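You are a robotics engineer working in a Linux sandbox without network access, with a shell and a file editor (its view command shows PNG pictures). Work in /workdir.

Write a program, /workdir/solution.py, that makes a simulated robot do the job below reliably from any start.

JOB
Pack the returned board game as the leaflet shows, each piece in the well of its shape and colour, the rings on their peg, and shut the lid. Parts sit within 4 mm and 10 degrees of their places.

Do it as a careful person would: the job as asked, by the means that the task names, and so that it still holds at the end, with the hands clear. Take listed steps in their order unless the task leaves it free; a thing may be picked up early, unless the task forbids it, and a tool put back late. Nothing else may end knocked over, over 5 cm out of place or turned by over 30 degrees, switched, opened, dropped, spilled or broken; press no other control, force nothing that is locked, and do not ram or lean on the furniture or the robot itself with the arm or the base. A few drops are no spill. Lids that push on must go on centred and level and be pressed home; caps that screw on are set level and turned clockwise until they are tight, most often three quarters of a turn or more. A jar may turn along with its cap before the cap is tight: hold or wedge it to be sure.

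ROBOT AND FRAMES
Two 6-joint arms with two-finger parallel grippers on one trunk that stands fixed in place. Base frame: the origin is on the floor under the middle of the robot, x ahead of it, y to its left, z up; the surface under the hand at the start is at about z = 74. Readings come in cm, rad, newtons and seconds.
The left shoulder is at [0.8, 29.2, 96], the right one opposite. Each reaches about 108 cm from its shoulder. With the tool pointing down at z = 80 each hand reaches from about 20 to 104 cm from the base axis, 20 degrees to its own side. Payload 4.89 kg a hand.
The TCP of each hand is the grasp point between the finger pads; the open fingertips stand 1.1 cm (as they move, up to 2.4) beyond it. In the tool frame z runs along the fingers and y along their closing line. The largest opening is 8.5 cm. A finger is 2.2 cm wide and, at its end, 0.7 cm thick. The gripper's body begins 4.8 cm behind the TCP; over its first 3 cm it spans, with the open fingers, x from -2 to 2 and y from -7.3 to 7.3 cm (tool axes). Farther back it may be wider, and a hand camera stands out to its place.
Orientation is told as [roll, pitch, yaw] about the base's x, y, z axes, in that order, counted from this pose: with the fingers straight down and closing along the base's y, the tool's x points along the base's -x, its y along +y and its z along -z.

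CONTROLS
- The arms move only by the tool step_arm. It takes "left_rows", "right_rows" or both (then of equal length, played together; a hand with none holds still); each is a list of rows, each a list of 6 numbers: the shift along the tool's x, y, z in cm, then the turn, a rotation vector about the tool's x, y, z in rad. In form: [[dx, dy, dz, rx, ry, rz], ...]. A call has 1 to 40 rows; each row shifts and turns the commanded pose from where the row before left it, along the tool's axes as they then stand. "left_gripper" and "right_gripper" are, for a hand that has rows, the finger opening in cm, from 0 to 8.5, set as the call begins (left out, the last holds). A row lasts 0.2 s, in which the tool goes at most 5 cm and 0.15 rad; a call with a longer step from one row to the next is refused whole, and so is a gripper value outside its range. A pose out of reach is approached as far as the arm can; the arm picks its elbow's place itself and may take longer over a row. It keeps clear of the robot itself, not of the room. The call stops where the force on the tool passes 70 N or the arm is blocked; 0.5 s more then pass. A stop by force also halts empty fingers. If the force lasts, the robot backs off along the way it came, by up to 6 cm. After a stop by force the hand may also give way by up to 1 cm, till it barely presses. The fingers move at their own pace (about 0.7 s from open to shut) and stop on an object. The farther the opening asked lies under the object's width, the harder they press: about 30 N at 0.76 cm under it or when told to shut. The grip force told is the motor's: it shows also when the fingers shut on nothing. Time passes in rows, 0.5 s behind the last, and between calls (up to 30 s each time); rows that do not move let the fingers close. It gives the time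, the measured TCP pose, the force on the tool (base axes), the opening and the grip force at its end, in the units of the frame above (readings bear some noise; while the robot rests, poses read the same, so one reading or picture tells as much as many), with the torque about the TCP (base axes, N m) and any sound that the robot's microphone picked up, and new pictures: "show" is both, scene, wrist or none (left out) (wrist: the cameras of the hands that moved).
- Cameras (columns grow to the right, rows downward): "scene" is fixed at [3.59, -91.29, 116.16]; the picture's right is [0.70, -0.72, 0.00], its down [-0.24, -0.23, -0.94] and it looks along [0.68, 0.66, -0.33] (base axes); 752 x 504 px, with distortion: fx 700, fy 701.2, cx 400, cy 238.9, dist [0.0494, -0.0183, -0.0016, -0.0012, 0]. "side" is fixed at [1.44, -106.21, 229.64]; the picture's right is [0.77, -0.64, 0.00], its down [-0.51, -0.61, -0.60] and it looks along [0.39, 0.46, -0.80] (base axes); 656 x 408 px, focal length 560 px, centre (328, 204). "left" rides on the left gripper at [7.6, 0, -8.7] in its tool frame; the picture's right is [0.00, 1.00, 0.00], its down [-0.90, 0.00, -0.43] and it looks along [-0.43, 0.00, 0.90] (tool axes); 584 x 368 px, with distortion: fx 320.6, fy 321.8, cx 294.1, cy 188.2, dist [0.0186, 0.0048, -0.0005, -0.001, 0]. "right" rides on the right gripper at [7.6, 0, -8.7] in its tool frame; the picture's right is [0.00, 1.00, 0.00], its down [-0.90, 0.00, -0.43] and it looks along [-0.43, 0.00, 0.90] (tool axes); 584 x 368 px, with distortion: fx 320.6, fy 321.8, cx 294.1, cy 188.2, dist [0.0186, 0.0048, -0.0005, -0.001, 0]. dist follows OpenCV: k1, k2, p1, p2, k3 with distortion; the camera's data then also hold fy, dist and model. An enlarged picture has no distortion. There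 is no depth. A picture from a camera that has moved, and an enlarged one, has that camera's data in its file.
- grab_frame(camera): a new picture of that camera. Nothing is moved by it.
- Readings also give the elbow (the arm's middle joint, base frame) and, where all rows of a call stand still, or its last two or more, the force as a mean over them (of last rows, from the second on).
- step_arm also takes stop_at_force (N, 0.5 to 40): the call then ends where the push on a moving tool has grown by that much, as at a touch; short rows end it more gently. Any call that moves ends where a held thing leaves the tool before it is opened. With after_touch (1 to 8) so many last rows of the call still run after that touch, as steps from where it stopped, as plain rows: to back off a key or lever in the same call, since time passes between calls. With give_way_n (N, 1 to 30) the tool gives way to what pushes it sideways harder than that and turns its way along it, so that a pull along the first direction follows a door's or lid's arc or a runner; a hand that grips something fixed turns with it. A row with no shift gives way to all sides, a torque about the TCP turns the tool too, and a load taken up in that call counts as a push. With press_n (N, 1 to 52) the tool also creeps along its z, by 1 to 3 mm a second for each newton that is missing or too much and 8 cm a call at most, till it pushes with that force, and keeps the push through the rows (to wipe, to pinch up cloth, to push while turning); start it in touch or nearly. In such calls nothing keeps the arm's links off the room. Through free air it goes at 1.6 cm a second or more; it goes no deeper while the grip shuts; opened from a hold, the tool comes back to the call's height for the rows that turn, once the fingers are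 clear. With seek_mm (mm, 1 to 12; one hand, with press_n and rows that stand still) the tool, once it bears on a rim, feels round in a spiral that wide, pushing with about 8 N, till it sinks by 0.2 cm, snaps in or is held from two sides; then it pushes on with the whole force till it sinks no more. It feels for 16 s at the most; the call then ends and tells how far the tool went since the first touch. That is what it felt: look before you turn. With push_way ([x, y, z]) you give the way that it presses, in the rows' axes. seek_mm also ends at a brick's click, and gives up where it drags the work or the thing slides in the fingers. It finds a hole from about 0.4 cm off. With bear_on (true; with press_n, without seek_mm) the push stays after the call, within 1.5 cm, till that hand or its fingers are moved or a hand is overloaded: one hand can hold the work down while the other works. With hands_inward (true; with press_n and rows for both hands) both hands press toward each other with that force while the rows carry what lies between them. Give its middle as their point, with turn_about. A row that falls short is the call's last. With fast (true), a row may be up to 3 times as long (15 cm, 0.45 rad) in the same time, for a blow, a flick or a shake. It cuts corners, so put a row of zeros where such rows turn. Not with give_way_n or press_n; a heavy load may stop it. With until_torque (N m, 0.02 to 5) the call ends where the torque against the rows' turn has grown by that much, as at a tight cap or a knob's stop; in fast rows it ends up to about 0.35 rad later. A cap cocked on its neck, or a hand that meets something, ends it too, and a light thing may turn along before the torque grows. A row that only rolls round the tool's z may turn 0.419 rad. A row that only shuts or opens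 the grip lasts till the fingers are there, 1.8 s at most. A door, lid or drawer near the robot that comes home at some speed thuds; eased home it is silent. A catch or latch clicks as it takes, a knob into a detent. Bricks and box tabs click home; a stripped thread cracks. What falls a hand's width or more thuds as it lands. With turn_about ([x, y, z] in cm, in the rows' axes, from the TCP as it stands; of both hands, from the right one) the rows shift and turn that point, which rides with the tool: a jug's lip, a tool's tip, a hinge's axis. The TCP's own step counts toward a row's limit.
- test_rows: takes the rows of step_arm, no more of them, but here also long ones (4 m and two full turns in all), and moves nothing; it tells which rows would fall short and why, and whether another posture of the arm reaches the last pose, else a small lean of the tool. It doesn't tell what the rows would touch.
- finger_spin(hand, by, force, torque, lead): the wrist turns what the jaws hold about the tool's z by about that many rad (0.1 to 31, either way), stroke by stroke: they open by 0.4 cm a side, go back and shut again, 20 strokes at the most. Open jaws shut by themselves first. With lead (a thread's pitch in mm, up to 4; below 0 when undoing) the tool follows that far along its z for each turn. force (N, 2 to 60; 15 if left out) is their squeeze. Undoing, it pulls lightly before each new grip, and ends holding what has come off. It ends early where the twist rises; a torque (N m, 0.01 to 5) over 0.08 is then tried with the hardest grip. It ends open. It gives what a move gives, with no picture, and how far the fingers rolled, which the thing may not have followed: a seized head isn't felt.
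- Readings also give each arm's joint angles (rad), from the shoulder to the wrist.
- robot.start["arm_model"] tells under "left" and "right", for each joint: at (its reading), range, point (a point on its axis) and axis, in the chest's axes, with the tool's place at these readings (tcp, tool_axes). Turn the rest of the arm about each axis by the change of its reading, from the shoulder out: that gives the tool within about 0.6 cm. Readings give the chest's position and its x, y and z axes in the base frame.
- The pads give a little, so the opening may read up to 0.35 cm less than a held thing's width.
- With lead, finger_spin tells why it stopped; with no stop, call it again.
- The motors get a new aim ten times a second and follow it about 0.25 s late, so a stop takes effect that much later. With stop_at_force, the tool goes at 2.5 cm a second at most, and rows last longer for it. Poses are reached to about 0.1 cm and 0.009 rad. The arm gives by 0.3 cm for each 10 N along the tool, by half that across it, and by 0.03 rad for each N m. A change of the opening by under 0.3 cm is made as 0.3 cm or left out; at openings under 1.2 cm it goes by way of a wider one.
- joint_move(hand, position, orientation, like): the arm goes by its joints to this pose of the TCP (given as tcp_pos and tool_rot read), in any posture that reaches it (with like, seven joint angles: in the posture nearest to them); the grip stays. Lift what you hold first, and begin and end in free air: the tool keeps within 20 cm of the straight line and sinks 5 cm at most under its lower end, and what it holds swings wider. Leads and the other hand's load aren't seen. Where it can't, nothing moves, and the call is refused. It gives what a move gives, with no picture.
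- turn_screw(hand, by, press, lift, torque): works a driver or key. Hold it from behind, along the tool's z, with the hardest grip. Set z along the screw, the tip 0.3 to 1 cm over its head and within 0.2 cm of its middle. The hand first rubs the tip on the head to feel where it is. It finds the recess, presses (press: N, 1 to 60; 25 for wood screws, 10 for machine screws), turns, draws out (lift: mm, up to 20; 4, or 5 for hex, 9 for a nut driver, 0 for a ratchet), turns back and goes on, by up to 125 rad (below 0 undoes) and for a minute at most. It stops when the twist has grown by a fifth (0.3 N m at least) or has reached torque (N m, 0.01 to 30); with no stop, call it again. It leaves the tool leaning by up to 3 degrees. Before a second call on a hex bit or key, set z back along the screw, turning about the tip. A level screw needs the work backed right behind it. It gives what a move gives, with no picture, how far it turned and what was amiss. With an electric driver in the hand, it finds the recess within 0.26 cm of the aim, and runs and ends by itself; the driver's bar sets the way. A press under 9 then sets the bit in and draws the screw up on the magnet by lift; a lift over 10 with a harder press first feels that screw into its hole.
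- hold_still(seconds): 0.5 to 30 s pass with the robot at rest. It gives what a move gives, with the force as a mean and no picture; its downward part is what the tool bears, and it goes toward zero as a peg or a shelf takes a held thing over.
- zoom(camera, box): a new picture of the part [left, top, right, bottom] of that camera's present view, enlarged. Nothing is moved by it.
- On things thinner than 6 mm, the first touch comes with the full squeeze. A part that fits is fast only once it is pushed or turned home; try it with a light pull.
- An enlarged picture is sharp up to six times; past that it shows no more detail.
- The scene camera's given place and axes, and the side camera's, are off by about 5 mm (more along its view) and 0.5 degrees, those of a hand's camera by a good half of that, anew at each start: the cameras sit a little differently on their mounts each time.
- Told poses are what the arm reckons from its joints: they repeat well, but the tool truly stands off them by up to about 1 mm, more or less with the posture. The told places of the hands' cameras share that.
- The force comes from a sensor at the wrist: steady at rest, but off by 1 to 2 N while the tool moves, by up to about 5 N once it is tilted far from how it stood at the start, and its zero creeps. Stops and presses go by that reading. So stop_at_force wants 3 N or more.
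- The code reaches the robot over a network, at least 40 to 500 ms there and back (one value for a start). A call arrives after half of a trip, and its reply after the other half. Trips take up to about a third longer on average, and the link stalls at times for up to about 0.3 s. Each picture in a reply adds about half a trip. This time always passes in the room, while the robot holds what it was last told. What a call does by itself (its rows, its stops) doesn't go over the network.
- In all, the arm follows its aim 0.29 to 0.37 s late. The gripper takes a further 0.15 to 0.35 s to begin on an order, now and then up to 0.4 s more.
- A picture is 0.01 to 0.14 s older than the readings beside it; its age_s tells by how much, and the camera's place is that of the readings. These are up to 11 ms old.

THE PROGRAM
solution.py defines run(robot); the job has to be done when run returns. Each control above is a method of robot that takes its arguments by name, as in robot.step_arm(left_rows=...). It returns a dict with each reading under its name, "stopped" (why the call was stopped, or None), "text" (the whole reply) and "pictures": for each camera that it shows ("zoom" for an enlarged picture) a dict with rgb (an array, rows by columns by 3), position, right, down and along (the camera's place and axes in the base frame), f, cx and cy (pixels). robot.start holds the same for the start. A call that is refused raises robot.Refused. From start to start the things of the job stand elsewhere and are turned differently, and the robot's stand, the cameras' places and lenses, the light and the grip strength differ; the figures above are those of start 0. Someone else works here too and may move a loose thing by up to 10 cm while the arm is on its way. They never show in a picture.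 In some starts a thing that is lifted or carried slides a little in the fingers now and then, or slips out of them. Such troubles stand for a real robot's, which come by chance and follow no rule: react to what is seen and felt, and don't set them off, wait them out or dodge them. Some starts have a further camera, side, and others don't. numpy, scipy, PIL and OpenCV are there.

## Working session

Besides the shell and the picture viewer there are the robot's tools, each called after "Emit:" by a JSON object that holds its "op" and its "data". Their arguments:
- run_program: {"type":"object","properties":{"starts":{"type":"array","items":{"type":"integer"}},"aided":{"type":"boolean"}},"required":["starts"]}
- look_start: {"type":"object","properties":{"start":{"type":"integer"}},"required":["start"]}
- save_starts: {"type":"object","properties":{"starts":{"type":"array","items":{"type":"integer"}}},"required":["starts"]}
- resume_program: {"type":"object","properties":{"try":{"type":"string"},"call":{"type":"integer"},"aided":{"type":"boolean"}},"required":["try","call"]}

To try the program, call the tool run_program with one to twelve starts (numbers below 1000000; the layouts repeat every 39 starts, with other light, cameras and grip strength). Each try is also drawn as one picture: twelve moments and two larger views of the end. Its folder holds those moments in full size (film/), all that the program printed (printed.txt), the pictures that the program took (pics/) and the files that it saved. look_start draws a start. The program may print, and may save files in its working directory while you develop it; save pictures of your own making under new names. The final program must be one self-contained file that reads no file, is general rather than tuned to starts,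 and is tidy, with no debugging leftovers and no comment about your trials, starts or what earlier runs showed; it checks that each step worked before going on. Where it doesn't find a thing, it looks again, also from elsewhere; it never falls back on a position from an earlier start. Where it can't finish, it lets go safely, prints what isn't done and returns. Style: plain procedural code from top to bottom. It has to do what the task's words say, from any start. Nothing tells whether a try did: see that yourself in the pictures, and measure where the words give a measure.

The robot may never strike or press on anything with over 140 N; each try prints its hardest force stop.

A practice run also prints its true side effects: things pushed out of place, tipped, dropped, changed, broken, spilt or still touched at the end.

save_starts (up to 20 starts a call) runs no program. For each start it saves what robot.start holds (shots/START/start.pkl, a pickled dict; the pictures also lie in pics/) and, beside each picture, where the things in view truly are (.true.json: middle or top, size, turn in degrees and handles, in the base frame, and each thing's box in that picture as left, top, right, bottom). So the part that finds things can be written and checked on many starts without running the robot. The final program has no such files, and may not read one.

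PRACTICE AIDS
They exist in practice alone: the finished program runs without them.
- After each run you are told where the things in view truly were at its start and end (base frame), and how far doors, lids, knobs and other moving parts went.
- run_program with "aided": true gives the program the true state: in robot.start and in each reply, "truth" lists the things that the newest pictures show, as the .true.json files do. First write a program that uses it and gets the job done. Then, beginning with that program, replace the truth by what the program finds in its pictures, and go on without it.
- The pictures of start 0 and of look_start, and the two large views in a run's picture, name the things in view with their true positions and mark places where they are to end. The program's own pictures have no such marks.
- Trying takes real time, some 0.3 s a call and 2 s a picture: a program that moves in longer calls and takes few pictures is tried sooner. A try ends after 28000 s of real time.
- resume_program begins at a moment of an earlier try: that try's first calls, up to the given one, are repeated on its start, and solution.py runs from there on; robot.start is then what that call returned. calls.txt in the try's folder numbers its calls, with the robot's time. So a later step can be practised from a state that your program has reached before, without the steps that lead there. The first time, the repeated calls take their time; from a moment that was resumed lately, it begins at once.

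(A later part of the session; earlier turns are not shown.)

```bash
cd /workdir && cat src/p4b.py src/p5.py
```

```text
def covers(piece=None):
    return things(piece) + lid_bodies() + case_bodies(TRAY[1:])


def evidence(views, colour, cells):
    """For each view and cell, how much speaks for a coloured and for a bare part of an unknown piece of this colour.

    It runs from -1 to 1, and is 0 out of sight. In the dark case a die shows by its lightness, the timer by its posts.
    """
    alike = [body_of(piece) for piece in state["pieces"] if colour in ("white", "black", piece["colour"])]
    alike += case_bodies([solid(prism(grown(outline, 0.1), 0, FLOOR)) for own, outline in WELLS if own == colour])
    if colour in ("red", "orange", "yellow", "black"):
        alike += case_bodies(WALLS + [POST]) + lid_bodies()
    weights = []
    for view in views:
        masks, known = colours(view), painted(view, alike)
        shown, inside = masks[colour], painted(view, case_bodies([solid(prism(INNER, FLOOR, WALL))]))
        if colour == "white":
            shown = np.where(inside, masks["light"], shown)
        if colour == "black":
            shown, known = masks["dark"] | inside & masks["grey"], known | inside
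        own = np.where(shown, np.where(known, 0.25, 1), -1)
        bare = inside * (2 * masks["posts"] - 1) if colour == "black" else np.interp(own, [-1, 0.25, 1], [0.3, 0, -1])
        both = sample(np.float32(np.dstack([own, bare])), project(view, cells).reshape(-1, 40, 2)).reshape(-1, 2)
        weights.append(both.T * in_sight(view, cells, covers()))
    return np.array(weights)


def taken_up(cells):
    """Which cells lie well inside something else, or beyond the table."""
    bodies = case_bodies(WALLS + TRAY[:1]) + lid_bodies() + [body_of(piece) for piece in state["pieces"]]
    taken = (cells[:, 2] < TABLE - 0.2) | (outside(state["top"], cells) > 2)
    for body in bodies:
        near = ((cells > body["corners"].min(0)) & (cells < body["corners"].max(0))).all(1)
        taken[near] |= outside(body, cells[near]) < -0.2
    return taken


def fit_piece(views, piece, spread, reaches=(0.4, 0.25, 0.15)):
    """The pose near the piece's own in which its edges fit the views, and the share of them that fit."""
    T, _, support = refine(views, piece["pose"], piece_marks(piece["kind"], covers(piece)),
                           spread, reaches, pose(middle_of(piece)))
    return T, support


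def settled(kind, T):
    """Of the poses that look the same as T, the most upright; made exact if it stands on the table."""
    T = max((T @ turn for turn in SHAPES[kind]["turns"]), key=lambda P: 10 * P[2, 2] + P[2, 1])
    return pose((*T[:2, 3], TABLE), yaw_of(T) * UP) if T[2, 2] > 0.985 and abs(T[2, 3] - TABLE) < 0.3 else T


def pose_near(views, kind, colour, spot, guesses):
    """The pose, any way up, in which such a piece near this spot explains the views best, and how well."""
    form, dice = SHAPES[kind], state["dice"]
    size, step = np.array([48, 48, 40]), 0.2
    origin = np.r_[spot[:2] - 24 * step, TABLE - 0.6]
    cells = origin + step * grid(*map(np.arange, size))
    weights, taken = evidence(views, colour, cells), taken_up(cells)
    rays = [unit(camera(view)[:3, 3] - spot) for view in views]
    looks = max(2.5, sum(in_sight(view, spot[None])[0] for view in views))

    def merits(middles, turns):
        R = turns.as_matrix()
        points = (form["skin"][:, :3] - form["middle"]) @ R.transpose(0, 2, 1) + middles[:, None]
        index = np.ravel_multi_index(np.moveaxis(np.int32((points - origin) / step + 0.5), -1, 0), size, "clip")
        return 4 * (sum(((ray @ R) @ form["skin"][:, 3:].T).clip(0) * weight[np.int8(form["bare"]), index]
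                        for ray, weight in zip(rays, weights)) / looks - taken[index]).mean(1)

    def merit(T):
        return merits(apply(T, [form["middle"]]), Rotation.from_matrix([T[:3, :3]]))[0]

    middles, turns = spot + 0.6 * dice.normal(size=(3000, 3)), Rotation.from_quat(dice.normal(size=(3000, 4)))
    best = np.argsort(-merits(middles, turns))[:50]
    for spread in np.geomspace(0.5, 0.05, 14):
        steps = spread * dice.normal(size=(50, 20, 6)) * (np.arange(20) > 0)[:, None]
        parents, steps = np.repeat(best, 20), steps.reshape(-1, 6)
        middles, turns = middles[parents] + steps[:, :3], Rotation.from_rotvec(steps[:, 3:]) * turns[parents]
        scores = merits(middles, turns)
        best = 20 * np.arange(50) + scores.reshape(50, 20).argmax(1)
    starts = []
    for n in best[np.argsort(-scores[best])]:
        T = pose(middles[n], turns[n].as_rotvec()) @ pose(-form["middle"])
        if len(starts) < 8 and all(min(apart(T @ turn, known)[1] for turn in form["turns"]) > 0.3 for known in starts):
            starts.append(settled(kind, T))
    below = *middles[scores.argmax(), :2], TABLE + FLOOR * over_case(spot)
    starts += sorted((shifted(T, below) for T in rest_poses(kind, True)), key=merit)[-3:]
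    starts += [T for T in guesses if norm(apply(T, form["middle"]) - spot) < 2]
    fits = [fit_piece(views, {"kind": kind, "pose": T}, (0.25, 0.25, 0.25, 0.12, 0.12, 0.12)) for T in starts]
    T, score = max(((T, (merit(T) + support) / 2) for T, support in fits), key=lambda pair: pair[1])
    state["fits"] = sorted([(merit(T) + support, support, T) for T, support in fits], key=lambda e: -e[0])  # DEV
    return settled(kind, T), score


def sand_down(views, T):
    """The timer's pose, turned end for end if the views show the sand at its top."""
    purities = np.zeros(2)
    for view, end in itertools.product(views, (0, 1)):
        points = apply(T, prism(polygon(8, 0.4), 0.9 + 2.2 * end, 1.3 + 2.2 * end))
        rgb = sample(view["rgb"], project(view, points)[None]) / state["tint"][view["hand"]]
        hue, purity, _ = cv2.cvtColor(rgb, cv2.COLOR_RGB2HSV)[0].T
        purities[end] += (purity * (abs(hue - 45) < 20) * (purity < 0.65) * in_sight(view, points, covers())).sum()
    print("   sand", purities.round(1))  # DEV
    return T if purities[0] >= purities[1] else T @ pose(4.4 * UP, (np.pi, 0, 0))


def locate(views, kind, colour, aim, guesses):
    """The best pose for an unknown piece within 20 cm of the aim, on the table or in the case, and how well it fits."""
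    cells = np.r_[aim[:2] - 20, TABLE + 0.5] + 0.5 * grid(range(80), range(80), range(10))
    votes = evidence(views, colour, cells).sum(0)
    votes = (votes.max(0) if colour == "black" else votes[0]).clip(0) ** 2 * ~taken_up(cells)
    votes = uniform_filter(votes.reshape(80, 80, 10), 3).ravel() / (1 + norm(cells - aim, axis=1) / 20)
    spots = []
    for _ in range(3):
        spots.append(cells[votes.argmax()])
        votes[norm((cells - spots[-1])[:, :2], axis=1) < 3] = 0
    spots[1:1] = [apply(T, SHAPES[kind]["middle"]) for T in guesses if norm(T[:3, 3] - aim) < 8]
    best = None, -9
    for spot in spots:
        if best[1] < 0.65:
            best = max(best, pose_near(views, kind, colour, spot, guesses), key=lambda pair: pair[1])
    return (sand_down(views, best[0]), best[1]) if kind == "sand timer" else best
# ---------------------------------------------------------------- planning

ROOMY, SNUG = 1.2, 0.5
PAD = grid(np.linspace(-1.1, 1.1, 23), [0], np.linspace(-3.7, 0, 38))


def grasps(T, pinches, level=None):
    """The ways to take a thing in this pose: the tool's pose in the thing's frame, the width, and a cost.

    Given the level of its middle, the thing is taken to lie awkwardly, and slighter grips are tried as well.
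    """
    found = []
    for (line, width, point, depth, cost), flip in itertools.product(pinches, (1, -1)):
        y = flip * T[:3, :3] @ line
        points = apply(T, [point] if upright(T) else np.unique([point, [*point[:2], level]], axis=0)[::-1])
        for pitch in np.radians(np.arange(-64, 65, 8)) if abs(y[2]) < 0.45 else ():
            R = frame(y, Rotation.from_rotvec(y * pitch).apply(unit(y * y[2] - UP)), (0, 0, 0))
            pad = apply(R, PAD)
            low = pad[:, 2].min()
            bites = [(np.r_[pad[pad[:, 2] < low + 1.3 * depth, :2].mean(0), low + depth], 0)] if upright(T) else []
            if level:
                offsets = grid((-0.55, 0, 0.55), (0.35, 0.75)) + state["dice"].uniform(-1, 1, (6, 2)) * [0.25, 0.15]
                bites += [(apply(R, (x, 0, -z)), 2 + abs(x) - 1.5 * z) for x, z in offsets]
            found += [(inv(T) @ shifted(R, spot - bite - tip(width) * R[:3, 2]), width,
                       cost + more + n + 3 * pitch ** 2 + 8 * y[2] ** 2)
                      for n, spot in enumerate(points) for bite, more in bites]
    return found


def stroke_costs(hand, tools, openings, lifts, bodies):
    """The cost of coming straight down to each tool pose from the end of its lift; infinite where it can't be done."""
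    costs, lifts = np.zeros(len(tools)), np.broadcast_to(lifts, (len(tools), 3))
    for opening in np.unique(openings):
        chosen = np.flatnonzero(openings == opening)
        _, first, same = np.unique(tools[chosen].round(2) + 0.0, axis=0, return_index=True, return_inverse=True)
        poses, ways = tools[chosen[first]], lifts[chosen[first]]
        gaps = np.where(clearance(hand, poses, opening, bodies) > 0.05, 2.0, -1.0)
        for share, wanted in ((0.09, 0), (1, 0.35), (0.33, 0.1), (0.66, 0.1)):
            live = gaps > 0.1
            between = poses[live]
            between[:, :3, 3] += share * ways[live]
            gaps[live] = gaps[live].clip(max=clearance(hand, between, opening, bodies) - wanted)
        sight = unit(poses[:, :3, :3] @ [-7.6, 0, 11])
        cost = 4 * (0.6 - gaps).clip(0) + 1.2 * (3 - links(hand, poses)[1]).clip(0) + 6 * (sight[:, 2] + 0.62).clip(0)
        costs[chosen] = np.where(gaps > 0.1, cost, np.inf)[same.ravel()]
    return costs


def free_hands():
    return [hand for hand in HANDS if hand not in state["lid holders"]]


def picks(piece):
    """The ways in which the free hands can take the piece up: straight up, else back along the leaning tool."""
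    form = SHAPES[piece["kind"]]
    options = grasps(piece["pose"], form["pinches"], None if standing(piece) else form["middle"][2])
    found = []
    for hand in free_hands() if options else ():
        tools = piece["pose"] @ np.array([grasp for grasp, _, _ in options])
        widths = np.array([width for _, width, _ in options]).round(1)
        rise, bodies = CARRY - foot(piece, piece["pose"]), obstacles(hand)
        shuts = np.zeros(len(tools), bool)
        for width in np.unique(widths):
            shuts[widths == width] = clearance(hand, tools[widths == width], width, obstacles(hand, piece)) > 0.05
        costs, lifts, openings = np.full(len(tools), np.inf), np.zeros((len(tools), 3)), widths.copy()
        for room, slant in itertools.product((ROOMY, SNUG), (0, 1)):
            left = shuts & (costs == np.inf)
            lifts[left], openings[left] = rise * (UP - slant * tools[left, :3, 2] * [1.5, 1.5, 0]), widths[left] + room
            costs[left] = slant + 3 * (ROOMY - room) + stroke_costs(
                hand, tools[left], openings[left].round(1), lifts[left], bodies)
        costs += 0.008 * span(stances_of(hand, tool(hand)[None]), stances_of(hand, tools))
        costs += 0.7 * state["tries"] * state["dice"].random(len(costs))
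        found += [{"hand": hand, "grasp": grasp, "width": width, "opening": round(opening, 1), "lift": lift, "cost": cost + own}
                  for cost, lift, opening, (grasp, width, own) in zip(costs, lifts, openings, options) if cost < np.inf]
    return found


def raised(piece, T):
    return shifted(T, UP * (CARRY - foot(piece, T)))


def transfer(piece, options, goals):
    """The best of the picks with which the piece can be carried to one of the goal poses; None if none can."""
    plans = []
    for hand in HANDS:
        pairs = [{**option, "goal": goal} for option in options if option["hand"] == hand for goal in goals
                 if goal[2] @ option["grasp"][:, 2] < -0.35]
        if pairs:
            starts = np.array([piece["pose"] @ pair["grasp"] for pair in pairs])
            ends = np.array([pair["goal"] @ pair["grasp"] for pair in pairs])
            openings = np.array([pair["width"] + SNUG for pair in pairs]).round(1)
            costs = stroke_costs(hand, ends, openings, UP * (CARRY - foot(piece, goals[0])), obstacles(hand, piece))
            costs += 0.015 * span(stances_of(hand, starts), stances_of(hand, ends))
            plans += [{**pair, "cost": pair["cost"] + cost} for cost, pair in zip(costs, pairs) if cost < np.inf]
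    plans.sort(key=lambda plan: plan["cost"])
    for plan in plans[:1] + plans[4:20:10]:
        hand, grasp = plan["hand"], plan["grasp"]
        start, end = shifted(piece["pose"], plan["lift"]) @ grasp, raised(piece, plan["goal"]) @ grasp
        load = apply(inv(grasp), SHAPES[piece["kind"]]["whole"]["corners"])
        plan["way"] = route(hand, start, end, round(plan["width"], 1), obstacles(hand, piece), load)
        if plan["way"]:
            return plan
    return None


def free_spots(piece):
    """Places on the table with room round them, the handiest first."""
    spots = state["cells"][~state["unseen"] & (outside(state["top"], state["cells"]) < -5)] - UP
    shadows = [solid(prism(body["corners"][:, :2], TABLE - 9, TABLE + 9))
               for body in things(piece) + case_bodies(TRAY[:1]) + [placed(LID_BODIES[0], lid_pose(state["open"]))]]
    room = np.min([outside(body, spots) for body in shadows], 0)
    reach = np.max([norm(spots[:, :2] - [6, 42 * side(hand)], axis=1) for hand in HANDS], 0)
    costs = 4 * (7 - room).clip(0) + 0.2 * norm(spots - piece["pose"][:3, 3], axis=1) + 0.6 * (reach - 82).clip(0)
    chosen = []
    for spot in spots[np.argsort(costs)][room[np.argsort(costs)] > 4]:
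        if all(norm(spot - taken) > 7 for taken in chosen):
            chosen.append(spot)
    return chosen[:14]


def supposing(changes, question):
    """The answer to a question about a scene that is changed so."""
    real = dict(state)
    state.update(changes)
    answer = question()
    state.update(real)
    return answer


def relay(piece, options, place):
    """A transfer to a free spot on the table, from where the piece can be taken on to the place, if one is given.

    It is set upright if that can be done. Else it is laid on its side, or just brought out of the case.
    """
    spots, yaws = free_spots(piece) if options else [], [pose(turn=yaw * UP) for yaw in np.arange(12) * np.pi / 6]
    for spot in spots:
        plan = transfer(piece, options, [shifted(T, spot) for T in yaws])
        if plan:
            moved = {**piece, "pose": plan["goal"]}
            pieces = [moved if known is piece else known for known in state["pieces"]]
            if not place or supposing({"pieces": pieces, "lid": state["open"], "lid holders": {}},
                                      lambda: transfer(moved, picks(moved), seats(place))):
                return plan
    form = SHAPES[piece["kind"]]
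    lying = [T @ turn for T in rest_poses(piece["kind"], True)[::2] if abs(T[2, 2]) < 0.5 for turn in form["turns"][:6]]
    as_it_is = [T @ shifted(piece["pose"], -middle_of(piece) * [1, 1, 0] - UP * foot(piece, piece["pose"])) for T in yaws]
    for goals in [lying] * (not upright(piece["pose"])) + [as_it_is] * int(over_case(middle_of(piece))):
        for spot in spots[:4]:
            plan = transfer(piece, options, [shifted(T, spot) for T in goals])
            if plan:
                return plan
    return None
```

```bash
cd /workdir && cat src/p6.py src/p7.py
```

```text
# ---------------------------------------------------------------- keeping track of things

EXAMINED = 99  # A piece's scale is that of the picture that it is known from, in pixels a cm.


def picture(hand):
    play_rows(hand, [tool(hand)], show="wrist")
    return view_of(state["reading"]["pictures"][hand], hand)


def loose(place=None):
    """The known pieces that lie about, or those of them that belong in this place."""
    return [piece for piece in state["pieces"] if piece["place"] is None and "grasp" not in piece
            and (place is None or (piece["kind"], piece["colour"]) == (place["kind"], place["colour"]))]


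def filled(place):
    return any(piece["place"] is place for piece in state["pieces"])


def places_for(piece):
    return [place for place in PLACES if not filled(place) and (piece["kind"], piece["colour"]) == (place["kind"], place["colour"])]


def forget(piece):
    """The piece is no longer where it was: the table round there has to be looked over again."""
    state["pieces"] = [kept for kept in state["pieces"] if kept is not piece]
    piece["score"] = 0
    state["last seen"][piece["colour"]] = middle_of(piece)
    state["unseen"] |= norm((state["cells"] - middle_of(piece))[:, :2], axis=1) < 14


def aligned(kind, T, like):
    """Of the poses that look the same as T, the one nearest to like."""
    ways = SHAPES[kind]["ways"]
    turn = inv(T) @ like
    yaw = np.arctan2(turn[1, 0] - turn[0, 1], turn[0, 0] + turn[1, 1])
    return T @ pose(turn=(yaw - (wrap(yaw, 2 * np.pi / ways) if ways < 24 else 0)) * UP)


def plain(view, points):
    """At which of these points the view would show a piece whole and large enough."""
    eye = camera(view)[:3, 3]
    seen = (norm(points - eye, axis=1) < 54) & (unit(eye - points)[:, 2] > 0.45)
    seen[seen] = in_sight(view, points[seen], border=22) if seen.any() else False
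    seen[seen] = ~hidden(eye, points[seen], view["screens"], 0.4)
    for bodies, slack in ((lid_bodies() + state["scenery"], 1.3), (case_bodies(WALLS), 0.5)):
        for chosen, more in ((seen & over_case(points), 0), (seen & ~over_case(points), slack)):
            seen[chosen] = ~hidden(eye, points[chosen], bodies, more)
    return seen


def coloured_share(view, piece):
    """How much of the spot where the piece should show has its colour."""
    corners = apply(piece["pose"], SHAPES[piece["kind"]]["coloured"][-1])
    points = (corners + corners.mean(0)) / 2
    return sample(np.float32(colours(view)[piece["colour"]]), project(view, points)[None]).mean()


def notice(view):
    """Bring what is known of the loose pieces up to date."""
    wanted = {place["colour"] for place in PLACES if not filled(place)}
    fresh = []
    for new in sorted((piece for colour in wanted for piece in sightings(view, colour, colour in state["last seen"])),
                      key=lambda piece: -piece["score"]):
        near = [old for old in state["pieces"] if norm(middle_of(old) - middle_of(new)) < 2.4]
        if any(old is piece for old in near for piece in fresh) or any("grasp" in old for old in near):
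            continue
        if not near:
            state["pieces"].append(new)
        elif new["score"] * new["scale"] > 0.6 * near[0]["score"] * near[0]["scale"]:
            near[0].update(new, pose=aligned(new["kind"], new["pose"], near[0]["pose"]))
        fresh.append(near[0] if near else new)
    for piece in loose():
        if (not any(piece is seen for seen in fresh) and standing(piece) and plain(view, middle_of(piece)[None])[0]
                and not hidden(camera(view)[:3, 3], middle_of(piece)[None], things(piece), 0.5)[0]
                and coloured_share(view, piece) < 0.25 and fit_piece([view], piece, (0.3, 0.3, 0, 0, 0, 0.15))[1] < 0.5):
            forget(piece)
    state["unseen"] &= ~plain(view, state["cells"])
    return fresh


def move_case(T):
    for piece in state["pieces"]:
        if piece["place"]:
            piece["pose"] = T @ inv(state["case"]) @ piece["pose"]
    state["case"] = T


def follow_case(view):
    """Fit the case to the view. If the view shows that it is no longer about there, it counts as lost."""
    if len(case_marks(view, state["case"])) < 45:
        return
    T, _, support = refine([view], state["case"], case_marks, (0.3, 0.3, 0, 0, 0, 0.01), (0.5, 0.3, 0.2, 0.12))
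    first = support  # DEV
    for x, y, yaw in grid((0, -1.2, 1.2), (0, -1.2, 1.2), (0, -0.07, 0.07)) if support < 0.6 else ():
        moved, _, share = refine([view], state["case"] @ pose((x, y, 0), yaw * UP), case_marks,
                                 (0.8, 0.8, 0, 0, 0, 0.05), (0.8, 0.5, 0.3, 0.2, 0.12))
        if share > max(0.55, support + 0.1):
            T, support = moved, share
    print("   case", len(case_marks(view, T)), round(support, 2), (T - state["case"])[:2, 3].round(2), round(first, 2))  # DEV
    state["case lost"] = support < 0.42
    if not state["case lost"]:
        move_case(T)


def imagined(hand, T):
    """The view that this hand's camera would have from this tool pose, with open fingers."""
    lens = state["robot"].start["pictures"][hand]
    return {"hand": hand, "lens": lens, "told": T @ EYE, "size": np.array(lens["rgb"].shape[1::-1]),
            "screens": [placed(body, T) for body in gripper(WIDEST)[0]]}


def vantages(aim, points, distances=(28, 38, 48)):
    """Hands and tool poses from which the aim is in plain view; first those that also show most of the points."""
    leans = np.linspace(-0.8, 0.8, 5)
    turned = tools_at(grid([0], [0], [0], leans, leans, np.arange(8) * np.pi / 4))
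    tools = np.concatenate([turned] * len(distances))
    tools[:, :3, 3] = aim - np.concatenate([turned[:, :3, :3] @ (EYE[:3, 3] + far * EYE[:3, 2]) for far in distances])
    points = np.vstack([aim, points])
    near = [body_of(piece) for piece in state["pieces"] if norm(middle_of(piece) - aim) < 7]
    found = []
    for hand in free_hands():
        ways = span(stances_of(hand, tool(hand)[None]), stances_of(hand, tools))
        clear = (clearance(hand, tools, WIDEST, obstacles(hand)) > 1.2) & (tools[:, 2, 3] > CARRY + 3)
        for T, way in zip(tools[clear], ways[clear]):
            eye, seen = apply(T, EYE[:3, 3]), plain(imagined(hand, T), points)
            if seen[0]:
                seen &= ~hidden(eye, points, near)
                found.append((seen.mean() * unit(eye - aim)[2] / (way + 150), hand, T))
    return [(hand, T) for _, hand, T in sorted(found, key=lambda entry: -entry[0])]


def view_from(choices):
    """A picture from one of these vantages, or None."""
    for hand, T in choices[:15:5]:
        if go(hand, T, WIDEST):
            return picture(hand)
    return None


def close_views(aim, points, count, hands=HANDS, before=()):
    """So many pictures of the aim from near by, each from another side and with the hand turned another way."""
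    choices = [(hand, T) for hand, T in vantages(aim, points, (24, 31)) if hand in hands]
    views = list(before)
    for _ in range(count):
        for view in views:
            ray = unit(camera(view)[:3, 3] - aim)
            choices = [(hand, T) for hand, T in choices if unit(apply(T, EYE[:3, 3]) - aim) @ ray < 0.93
                       and apart(T @ EYE, camera(view))[1] > 0.7]
        views += filter(None, [view_from(choices)])
    return views[len(before):]


def seek_case():
    """Find the case again from farther off."""
    aim = apply(state["case"], UP)
    views = list(filter(None, [view_from(vantages(aim, apply(state["case"], prism(INNER, 1)), (45,)))]))
    views += close_views(aim, apply(state["case"], prism(INNER, 1)), 2, before=views)
    old = state["case"]
    find_case(views)
    new, _, support = refine(views, state["case"], case_marks, ON_TABLE, (0.5, 0.3, 0.2, 0.12))
    state["case"], state["case lost"] = old, False
    print("   sought", round(support, 2), (new - old)[:2, 3].round(2))  # DEV
    if support > 0.45:
        move_case(new)


def seats(place):
    """The poses in which a piece sits in this place."""
    ways = SHAPES[place["kind"]]["ways"]
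    return [state["case"] @ place["pose"] @ pose(turn=2 * np.pi * n / ways * UP) for n in range(ways)]


def sits_in(place, T):
    """Whether a piece in this pose is home in the place."""
    error = inv(state["case"] @ place["pose"]) @ aligned(place["kind"], T, state["case"])
    length = np.ptp(SHAPES[place["kind"]]["outline"][:, 0])
    return (norm(error[:2, 3]) < 0.38 and abs(error[2, 3]) < 0.28 and norm(turn_of(error)) < 0.18
            and norm(error[2, :2]) < 0.55 / length)


def examine(kind, colour, aim, views=()):
    """Look round the aim from several sides for a piece that may lie any way, on the table or in the case.

    Tells whether it was found; then it is added to the known pieces.
    """
    piece = {"kind": kind, "colour": colour, "score": 0, "place": None}
    views, aim = list(views), np.r_[aim[:2], TABLE + 2]
    for count, radius in ((3, 7), (2, 1.5)):
        views += close_views(aim, aim + prism(polygon(12, radius), -0.3, 0.7), count, before=views)
        if not views:
            return False
        for view in views[-count:]:
            follow_case(view)
        T, score = locate(views, kind, colour, aim, [state["case"] @ place["pose"] for place in places_for(piece)])
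        piece.update(pose=T, score=score)
        print("   examine", kind, colour, len(views), round(float(score), 2), apply(inv(state["case"]), middle_of(piece)).round(1), round(np.degrees(np.arccos(min(1, T[2, 2])))))  # DEV
        if score < 0.35:
            break
        aim = middle_of(piece)
    if score < 0.45:
        return False
    for place in places_for(piece):
        if sits_in(place, T):
            piece.update(place=place, pose=state["case"] @ place["pose"])
    piece["scale"] = 10 if standing(piece) else EXAMINED
    state["pieces"].append(piece)
    return True


def examine_again(piece, views=()):
    forget(piece)
    return examine(piece["kind"], piece["colour"], middle_of(piece), views)


def search(place):
    """Look over the parts of the table that haven't been seen, till a piece for this place shows."""
    cells = state["cells"]
    solids = state["scenery"] + case_bodies([solid(prism(OUTER, 0, WALL))])
    open_table = np.min([outside(body, cells) for body in solids], 0) > 1
    open_table &= ~hidden(cells.mean(0) + 999 * UP, cells, lid_bodies(), -2)
    start = state["last seen"].get(place["colour"], apply(state["case"], (0, 18, 0)))
    tried = np.zeros(len(cells), bool)
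    for _ in range(16):
        points = cells[state["unseen"] & open_table & ~tried]
        if loose(place) or not len(points):
            break
        points = points[np.argsort(norm(points - start, axis=1))][:150]
        view = view_from(vantages(points[0], points))
        print("   search", place["kind"], points[0], len(points), view and view["hand"])  # DEV
        tried |= norm(cells - points[0], axis=1) < (4.5 if view else 7)
        if view:
            notice(view)
    return bool(loose(place))


def overview(shift):
    """Pictures of the whole table from high above, by both hands' cameras."""
    for hand in HANDS:
        glide(hand, shifted(tool(hand), UP * (112 - tool(hand)[2, 3])))
    glide("right", shifted(home("right"), 6 * UP))
    views = []
    for hand in HANDS:
        s = side(hand)
        for stance in ([62, 4 * s, 112, 0, 0.1, 0], [84, 46 * s, 112, 0.1 * s, 0, -0.9 * s],
                       [66, 40 * s, 112, 0, -0.12, 0], [60, 38 * s, 112, 0, 0.1, 0]):
            glide(hand, shifted(tools_at(stance)[0], (-shift, -shift * s, 0)))
            views.append(picture(hand))
        state["tint"][hand] = table_tint(views[-4:])
        glide(hand, home(hand))
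    return views


def survey():
    """Find the case, its lid, the other things and the pieces. Tells whether the case was found."""
    for shift in (0, 6, 3):
        views = overview(shift)
        if find_case(views) > 0.35:
            break
    else:
        return False
    for hand in HANDS:
        calibrate(hand, [view for view in views if view["hand"] == hand])
    state["lid"] = state["open"] = measure_lid(views, np.radians(np.arange(90, 131, 8)))[0]
    state["scenery"], state["top"] = find_scenery(views), find_top(views)
    cells = grid(np.arange(40, 135, 2), np.arange(-90, 90, 2), [TABLE + 1])
    state["cells"] = cells[outside(state["top"], cells) < -1]
    state["unseen"] = np.ones(len(state["cells"]), bool)
    for hand in HANDS:
        own = [view for view in views if view["hand"] == hand]
        own += close_views(apply(state["case"], (0, -2, 1)), apply(state["case"], prism(INNER, 2)), 3, [hand])
        support = calibrate(hand, own)
        print("calibrated", hand, len(own), round(support, 2), state["mount"][hand][:3, 3].round(2))  # DEV
    for view in views:
        notice(view)
    state["first case"] = state["case"]
    return True


# ---------------------------------------------------------------- handling the pieces

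def holding(hand):
    return state["reading"][hand + "_gripper_force"] > 6 and opening_of(hand) > 0.6


def feel(hand, goal, step, force=5):
    """Go straight to the goal in short rows, till the tool touches something. Tells whether the way was free."""
    a, b = stances_of(hand, np.array([tool(hand), goal]))
    return play_rows(hand, tools_at(np.linspace(a, b, int(span(a, b) / step) + 2)[1:]), stop_at_force=force)


def release(hand, opening):
    """Open the fingers, and rise to the height for carrying."""
    piece, state["load"][hand] = state["load"][hand], None
    del piece["grasp"]
    set_fingers(hand, opening)
    glide(hand, shifted(tool(hand), UP * max(0, CARRY - foot(piece, piece["pose"]))), 2)


def lose(hand):
    """The load has left the fingers: let it come to rest, and look where it went."""
    piece = state["load"][hand]
    print(f"The {piece['colour']} {piece['kind']} slipped out of the fingers.")
    print("   at", piece["pose"][:3, 3].round(1), apply(inv(state["case"]), piece["pose"][:3, 3]).round(1), state["reading"]["time_s"])  # DEV
    release(hand, opening_of(hand) + SNUG)
    state["reading"] = state["robot"].hold_still(seconds=4)
    examine_again(piece, [picture(hand)])


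def take(piece, plan):
    """Have a close look at the piece, and take it up if the plan still suits. Tells whether it was gripped."""
    hand, grasp, width, opening = plan["hand"], plan["grasp"], plan["width"], plan["opening"]
    kind, planned = piece["kind"], piece["pose"]
    if not upright(planned) and piece["scale"] < EXAMINED:
        examine_again(piece)
        return False
    if not go(hand, shifted(planned, plan["lift"]) @ grasp, opening):
        print("   no way", state["reading"]["stopped"])  # DEV
        return False
    view = picture(hand)
    seen = any(piece is fresh for fresh in notice(view)) and standing(piece)
    if piece["score"]:
        T, support = fit_piece([view], piece, (0.3, 0.3, 0, 0, 0, 0.15) if standing(piece) else (0.2, 0.2, 0.02, 0.02, 0.02, 0.05))
        print("   fit", round(support, 2), seen, round(apart(T, piece["pose"])[0], 2))  # DEV
        if support > 0.5:
            piece["pose"] = T
        elif not seen and (standing(piece) or state["tries"] % 2):
            examine_again(piece, [view])
    shift, turn = apart(planned, piece["pose"])
    print("   take", hand, planned[:2, 3].round(1), round(piece["score"], 2), round(shift, 2), round(turn, 2), round(np.degrees(np.arccos(min(1, -tool(hand)[2, 2])))), round(plan["cost"], 1))  # DEV
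    goal, above = piece["pose"] @ grasp, shifted(piece["pose"], plan["lift"]) @ grasp
    if (not piece["score"] or piece["kind"] != kind or shift > 1 or turn > 0.25
            or clearance(hand, goal[None], opening, obstacles(hand))[0] < -0.1):
        return False
    glide(hand, above)
    if feel(hand, shifted(goal, 1.8 * unit(plan["lift"])), 0.5) and feel(hand, goal, 0.3):
        if apart(tool(hand), goal)[0] > 0.15:
            print("   off", (tool(hand) - goal)[:3, 3].round(2), links(hand, goal[None])[1].round(1))  # DEV
            feel(hand, goal, 0.1)
        set_fingers(hand, width - 0.6)
    if not holding(hand) or abs(opening_of(hand) - width) > 0.35:
        print("   bad grip", str(state["reading"]["stopped"])[:30], state["reading"][hand + "_opening"], state["reading"][hand + "_gripper_force"], (tool(hand) - goal)[:3, 3].round(2))  # DEV
        set_fingers(hand, opening)
        glide(hand, above)
        if not standing(piece) or state["tries"] > 1:
            examine_again(piece)
        return False
    piece["grasp"], piece["place"], state["load"][hand] = inv(piece["pose"]) @ tool(hand), None, piece
    glide(hand, above, 2)
    return True


def inspect_load(hand):
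    """See how the load sits in the fingers, and where the case is."""
    piece, view = state["load"][hand], picture(hand)
    marks, centred = piece_marks(piece["kind"], lid_bodies()), inv(piece["grasp"])
    centred[1, 3] = 0
    best, _, support = refine([view], tool(hand) @ centred, marks, (0.2, 0.06, 0.02, 0, 0.005, 0.01),
                              (0.25, 0.15, 0.1), tool(hand))
    first = support  # DEV
    ways = (0, -1, 1) if support < 0.7 else (0,)
    for sag, x, pitch in grid((0.3, 0.7, 0, 1.1, -0.4), ways, ways) * [1, 0.4, 0.2]:
        start = shifted(tool(hand), -sag * UP) @ pose((x, 0, 0), (0, pitch, 0)) @ centred
        T, _, share = refine([view], start, marks, (0.2, 0.06, 0.15, 0, 0.06, 0.01), (0.25, 0.15, 0.1), tool(hand))
        share -= 0.8 * apart(T, tool(hand) @ centred)[1]
        if share > support + 0.08:
            best, support = T, share
    d = inv(tool(hand)) @ best @ inv(centred)  # DEV
    print("   load", round(first, 2), round(support, 2), d[:3, 3].round(2), turn_of(d).round(2))  # DEV
    if support > 0.4:
        piece["pose"], piece["grasp"] = best, inv(best) @ tool(hand)
    follow_case(view)


def insert(hand, seat, attempt):
    """Lower the load into its well or onto the peg. Tells whether it is felt to be home; else it is raised again."""
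    piece = state["load"][hand]
    grasp, ring = piece["grasp"], piece["kind"] == "ring"
    entry = (PEG_TOP if ring else RIM) - seat[2, 3]
    aside = 0.12 * polygon(3, 1)[attempt % 3] * (attempt > 1)
    deep_enough = entry - 0.8 if ring else 0.58 if attempt else 0.4

    def lower(height, step):
        goal = shifted(state["case"] @ seat, (*aside, height)) @ piece["grasp"]
        return feel(hand, goal, step, 4) and holding(hand)

    def error():
        return (inv(state["case"] @ seat) @ piece["pose"])[:3, 3]

    if lower(entry + 1.1, 0.5):
        inspect_load(hand)
        shift, turn = apart(grasp, piece["grasp"])
        if (shift < 0.6 and turn < 0.12 and not state["case lost"]
                and lower(entry + 0.6, 0.15) and lower(entry + 0.3, 0.15)):
            print("   entry", error().round(2))  # DEV
            lower(-0.5, 0.15)
            for _ in range(3):
                if ring and holding(hand) and 0.45 < error()[2] < deep_enough:
                    lower(-0.5, 0.15)
            print("   down", str(state["reading"]["stopped"])[:17], error().round(2))  # DEV
            if holding(hand) and error()[2] < deep_enough and norm(error()[:2]) < 0.7:
                return True
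    if holding(hand):
        glide(hand, raised(piece, piece["pose"]) @ piece["grasp"], 2)
    return False


def check_seat(piece, views):
    """Make sure that the piece is in its place; if the views don't show it so, have a closer look."""
    T, support = fit_piece(views, piece, IN_WELL * ([1, 1, 0.2, 0.3, 0.3, 1] if len(views) == 1 else 1))
    print("   seated", round(support, 2), (inv(piece["pose"]) @ T)[:3, 3].round(2))  # DEV
    if support < SHAPES[piece["kind"]]["sure"] or not sits_in(piece["place"], T):
        examine_again(piece, views)


def deliver(plan, place):
    """Carry the load to the plan's goal, which is its place or a spot on the table, and set it down there."""
    hand = plan["hand"]
    piece = state["load"][hand]
    homeward = sits_in(place, plan["goal"])
    for attempt in range(9):
        if holding(hand):
            go(hand, raised(piece, plan["goal"]) @ piece["grasp"])
        if not holding(hand):
            return lose(hand)
        inspect_load(hand)
        held = [{**plan, "grasp": piece["grasp"], "lift": 0 * UP, "cost": 0}]
        again = transfer(piece, held, seats(place) if homeward else [plan["goal"]])
        homeward = homeward and again is not None and attempt < 5 and not state["case lost"]
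        if not (again and (homeward or not over_case(again["goal"][:3, 3]))):
            again = relay(piece, held, place) or relay(piece, held, None)
            if not again:
                break
        plan = again
        above = raised(piece, plan["goal"]) @ piece["grasp"]
        if apart(above, tool(hand))[0] > 4 or apart(above, tool(hand))[1] > 0.4 or not glide(hand, above):
            continue
        if not homeward:
            feel(hand, shifted(plan["goal"], UP) @ piece["grasp"], 0.5)
            feel(hand, shifted(plan["goal"], -1.5 * UP) @ piece["grasp"], 0.15, 4)
            if not holding(hand):
                return lose(hand)
            print("   relayed", piece["pose"][:3, 3].round(1), round(plan["goal"][2, 2], 1))  # DEV
            piece["pose"], piece["scale"] = plan["goal"], 1
            release(hand, plan["width"] + SNUG)
            return standing(piece) or examine_again(piece)
        seat = inv(state["case"]) @ plan["goal"]
        if insert(hand, seat, attempt):
            piece["place"], piece["pose"] = place, state["case"] @ seat
            release(hand, plan["width"] + SNUG)
            view = picture(hand)
            follow_case(view)
            return check_seat(piece, [view])
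    print("STUCK")  # DEV
    feel(hand, shifted(tool(hand), (TABLE - foot(piece, piece["pose"])) * UP), 0.3, 4)
    release(hand, plan["width"] + SNUG)
    return examine_again(piece)


def best_plan(place):
    """A piece for this place, and the plan to put it there or else on a handier spot."""
    options = [(piece, picks(piece)) for piece in loose(place)]
    plans = [(piece, transfer(piece, ways, seats(place))) for piece, ways in options]
    if not any(plan for _, plan in plans):
        plans = [(piece, relay(piece, ways, place)) for piece, ways in options]
    return min((pair for pair in plans if pair[1]), default=(None, None),
               key=lambda pair: pair[1]["cost"] - 10 * min(pair[0]["score"], 0.6))
```

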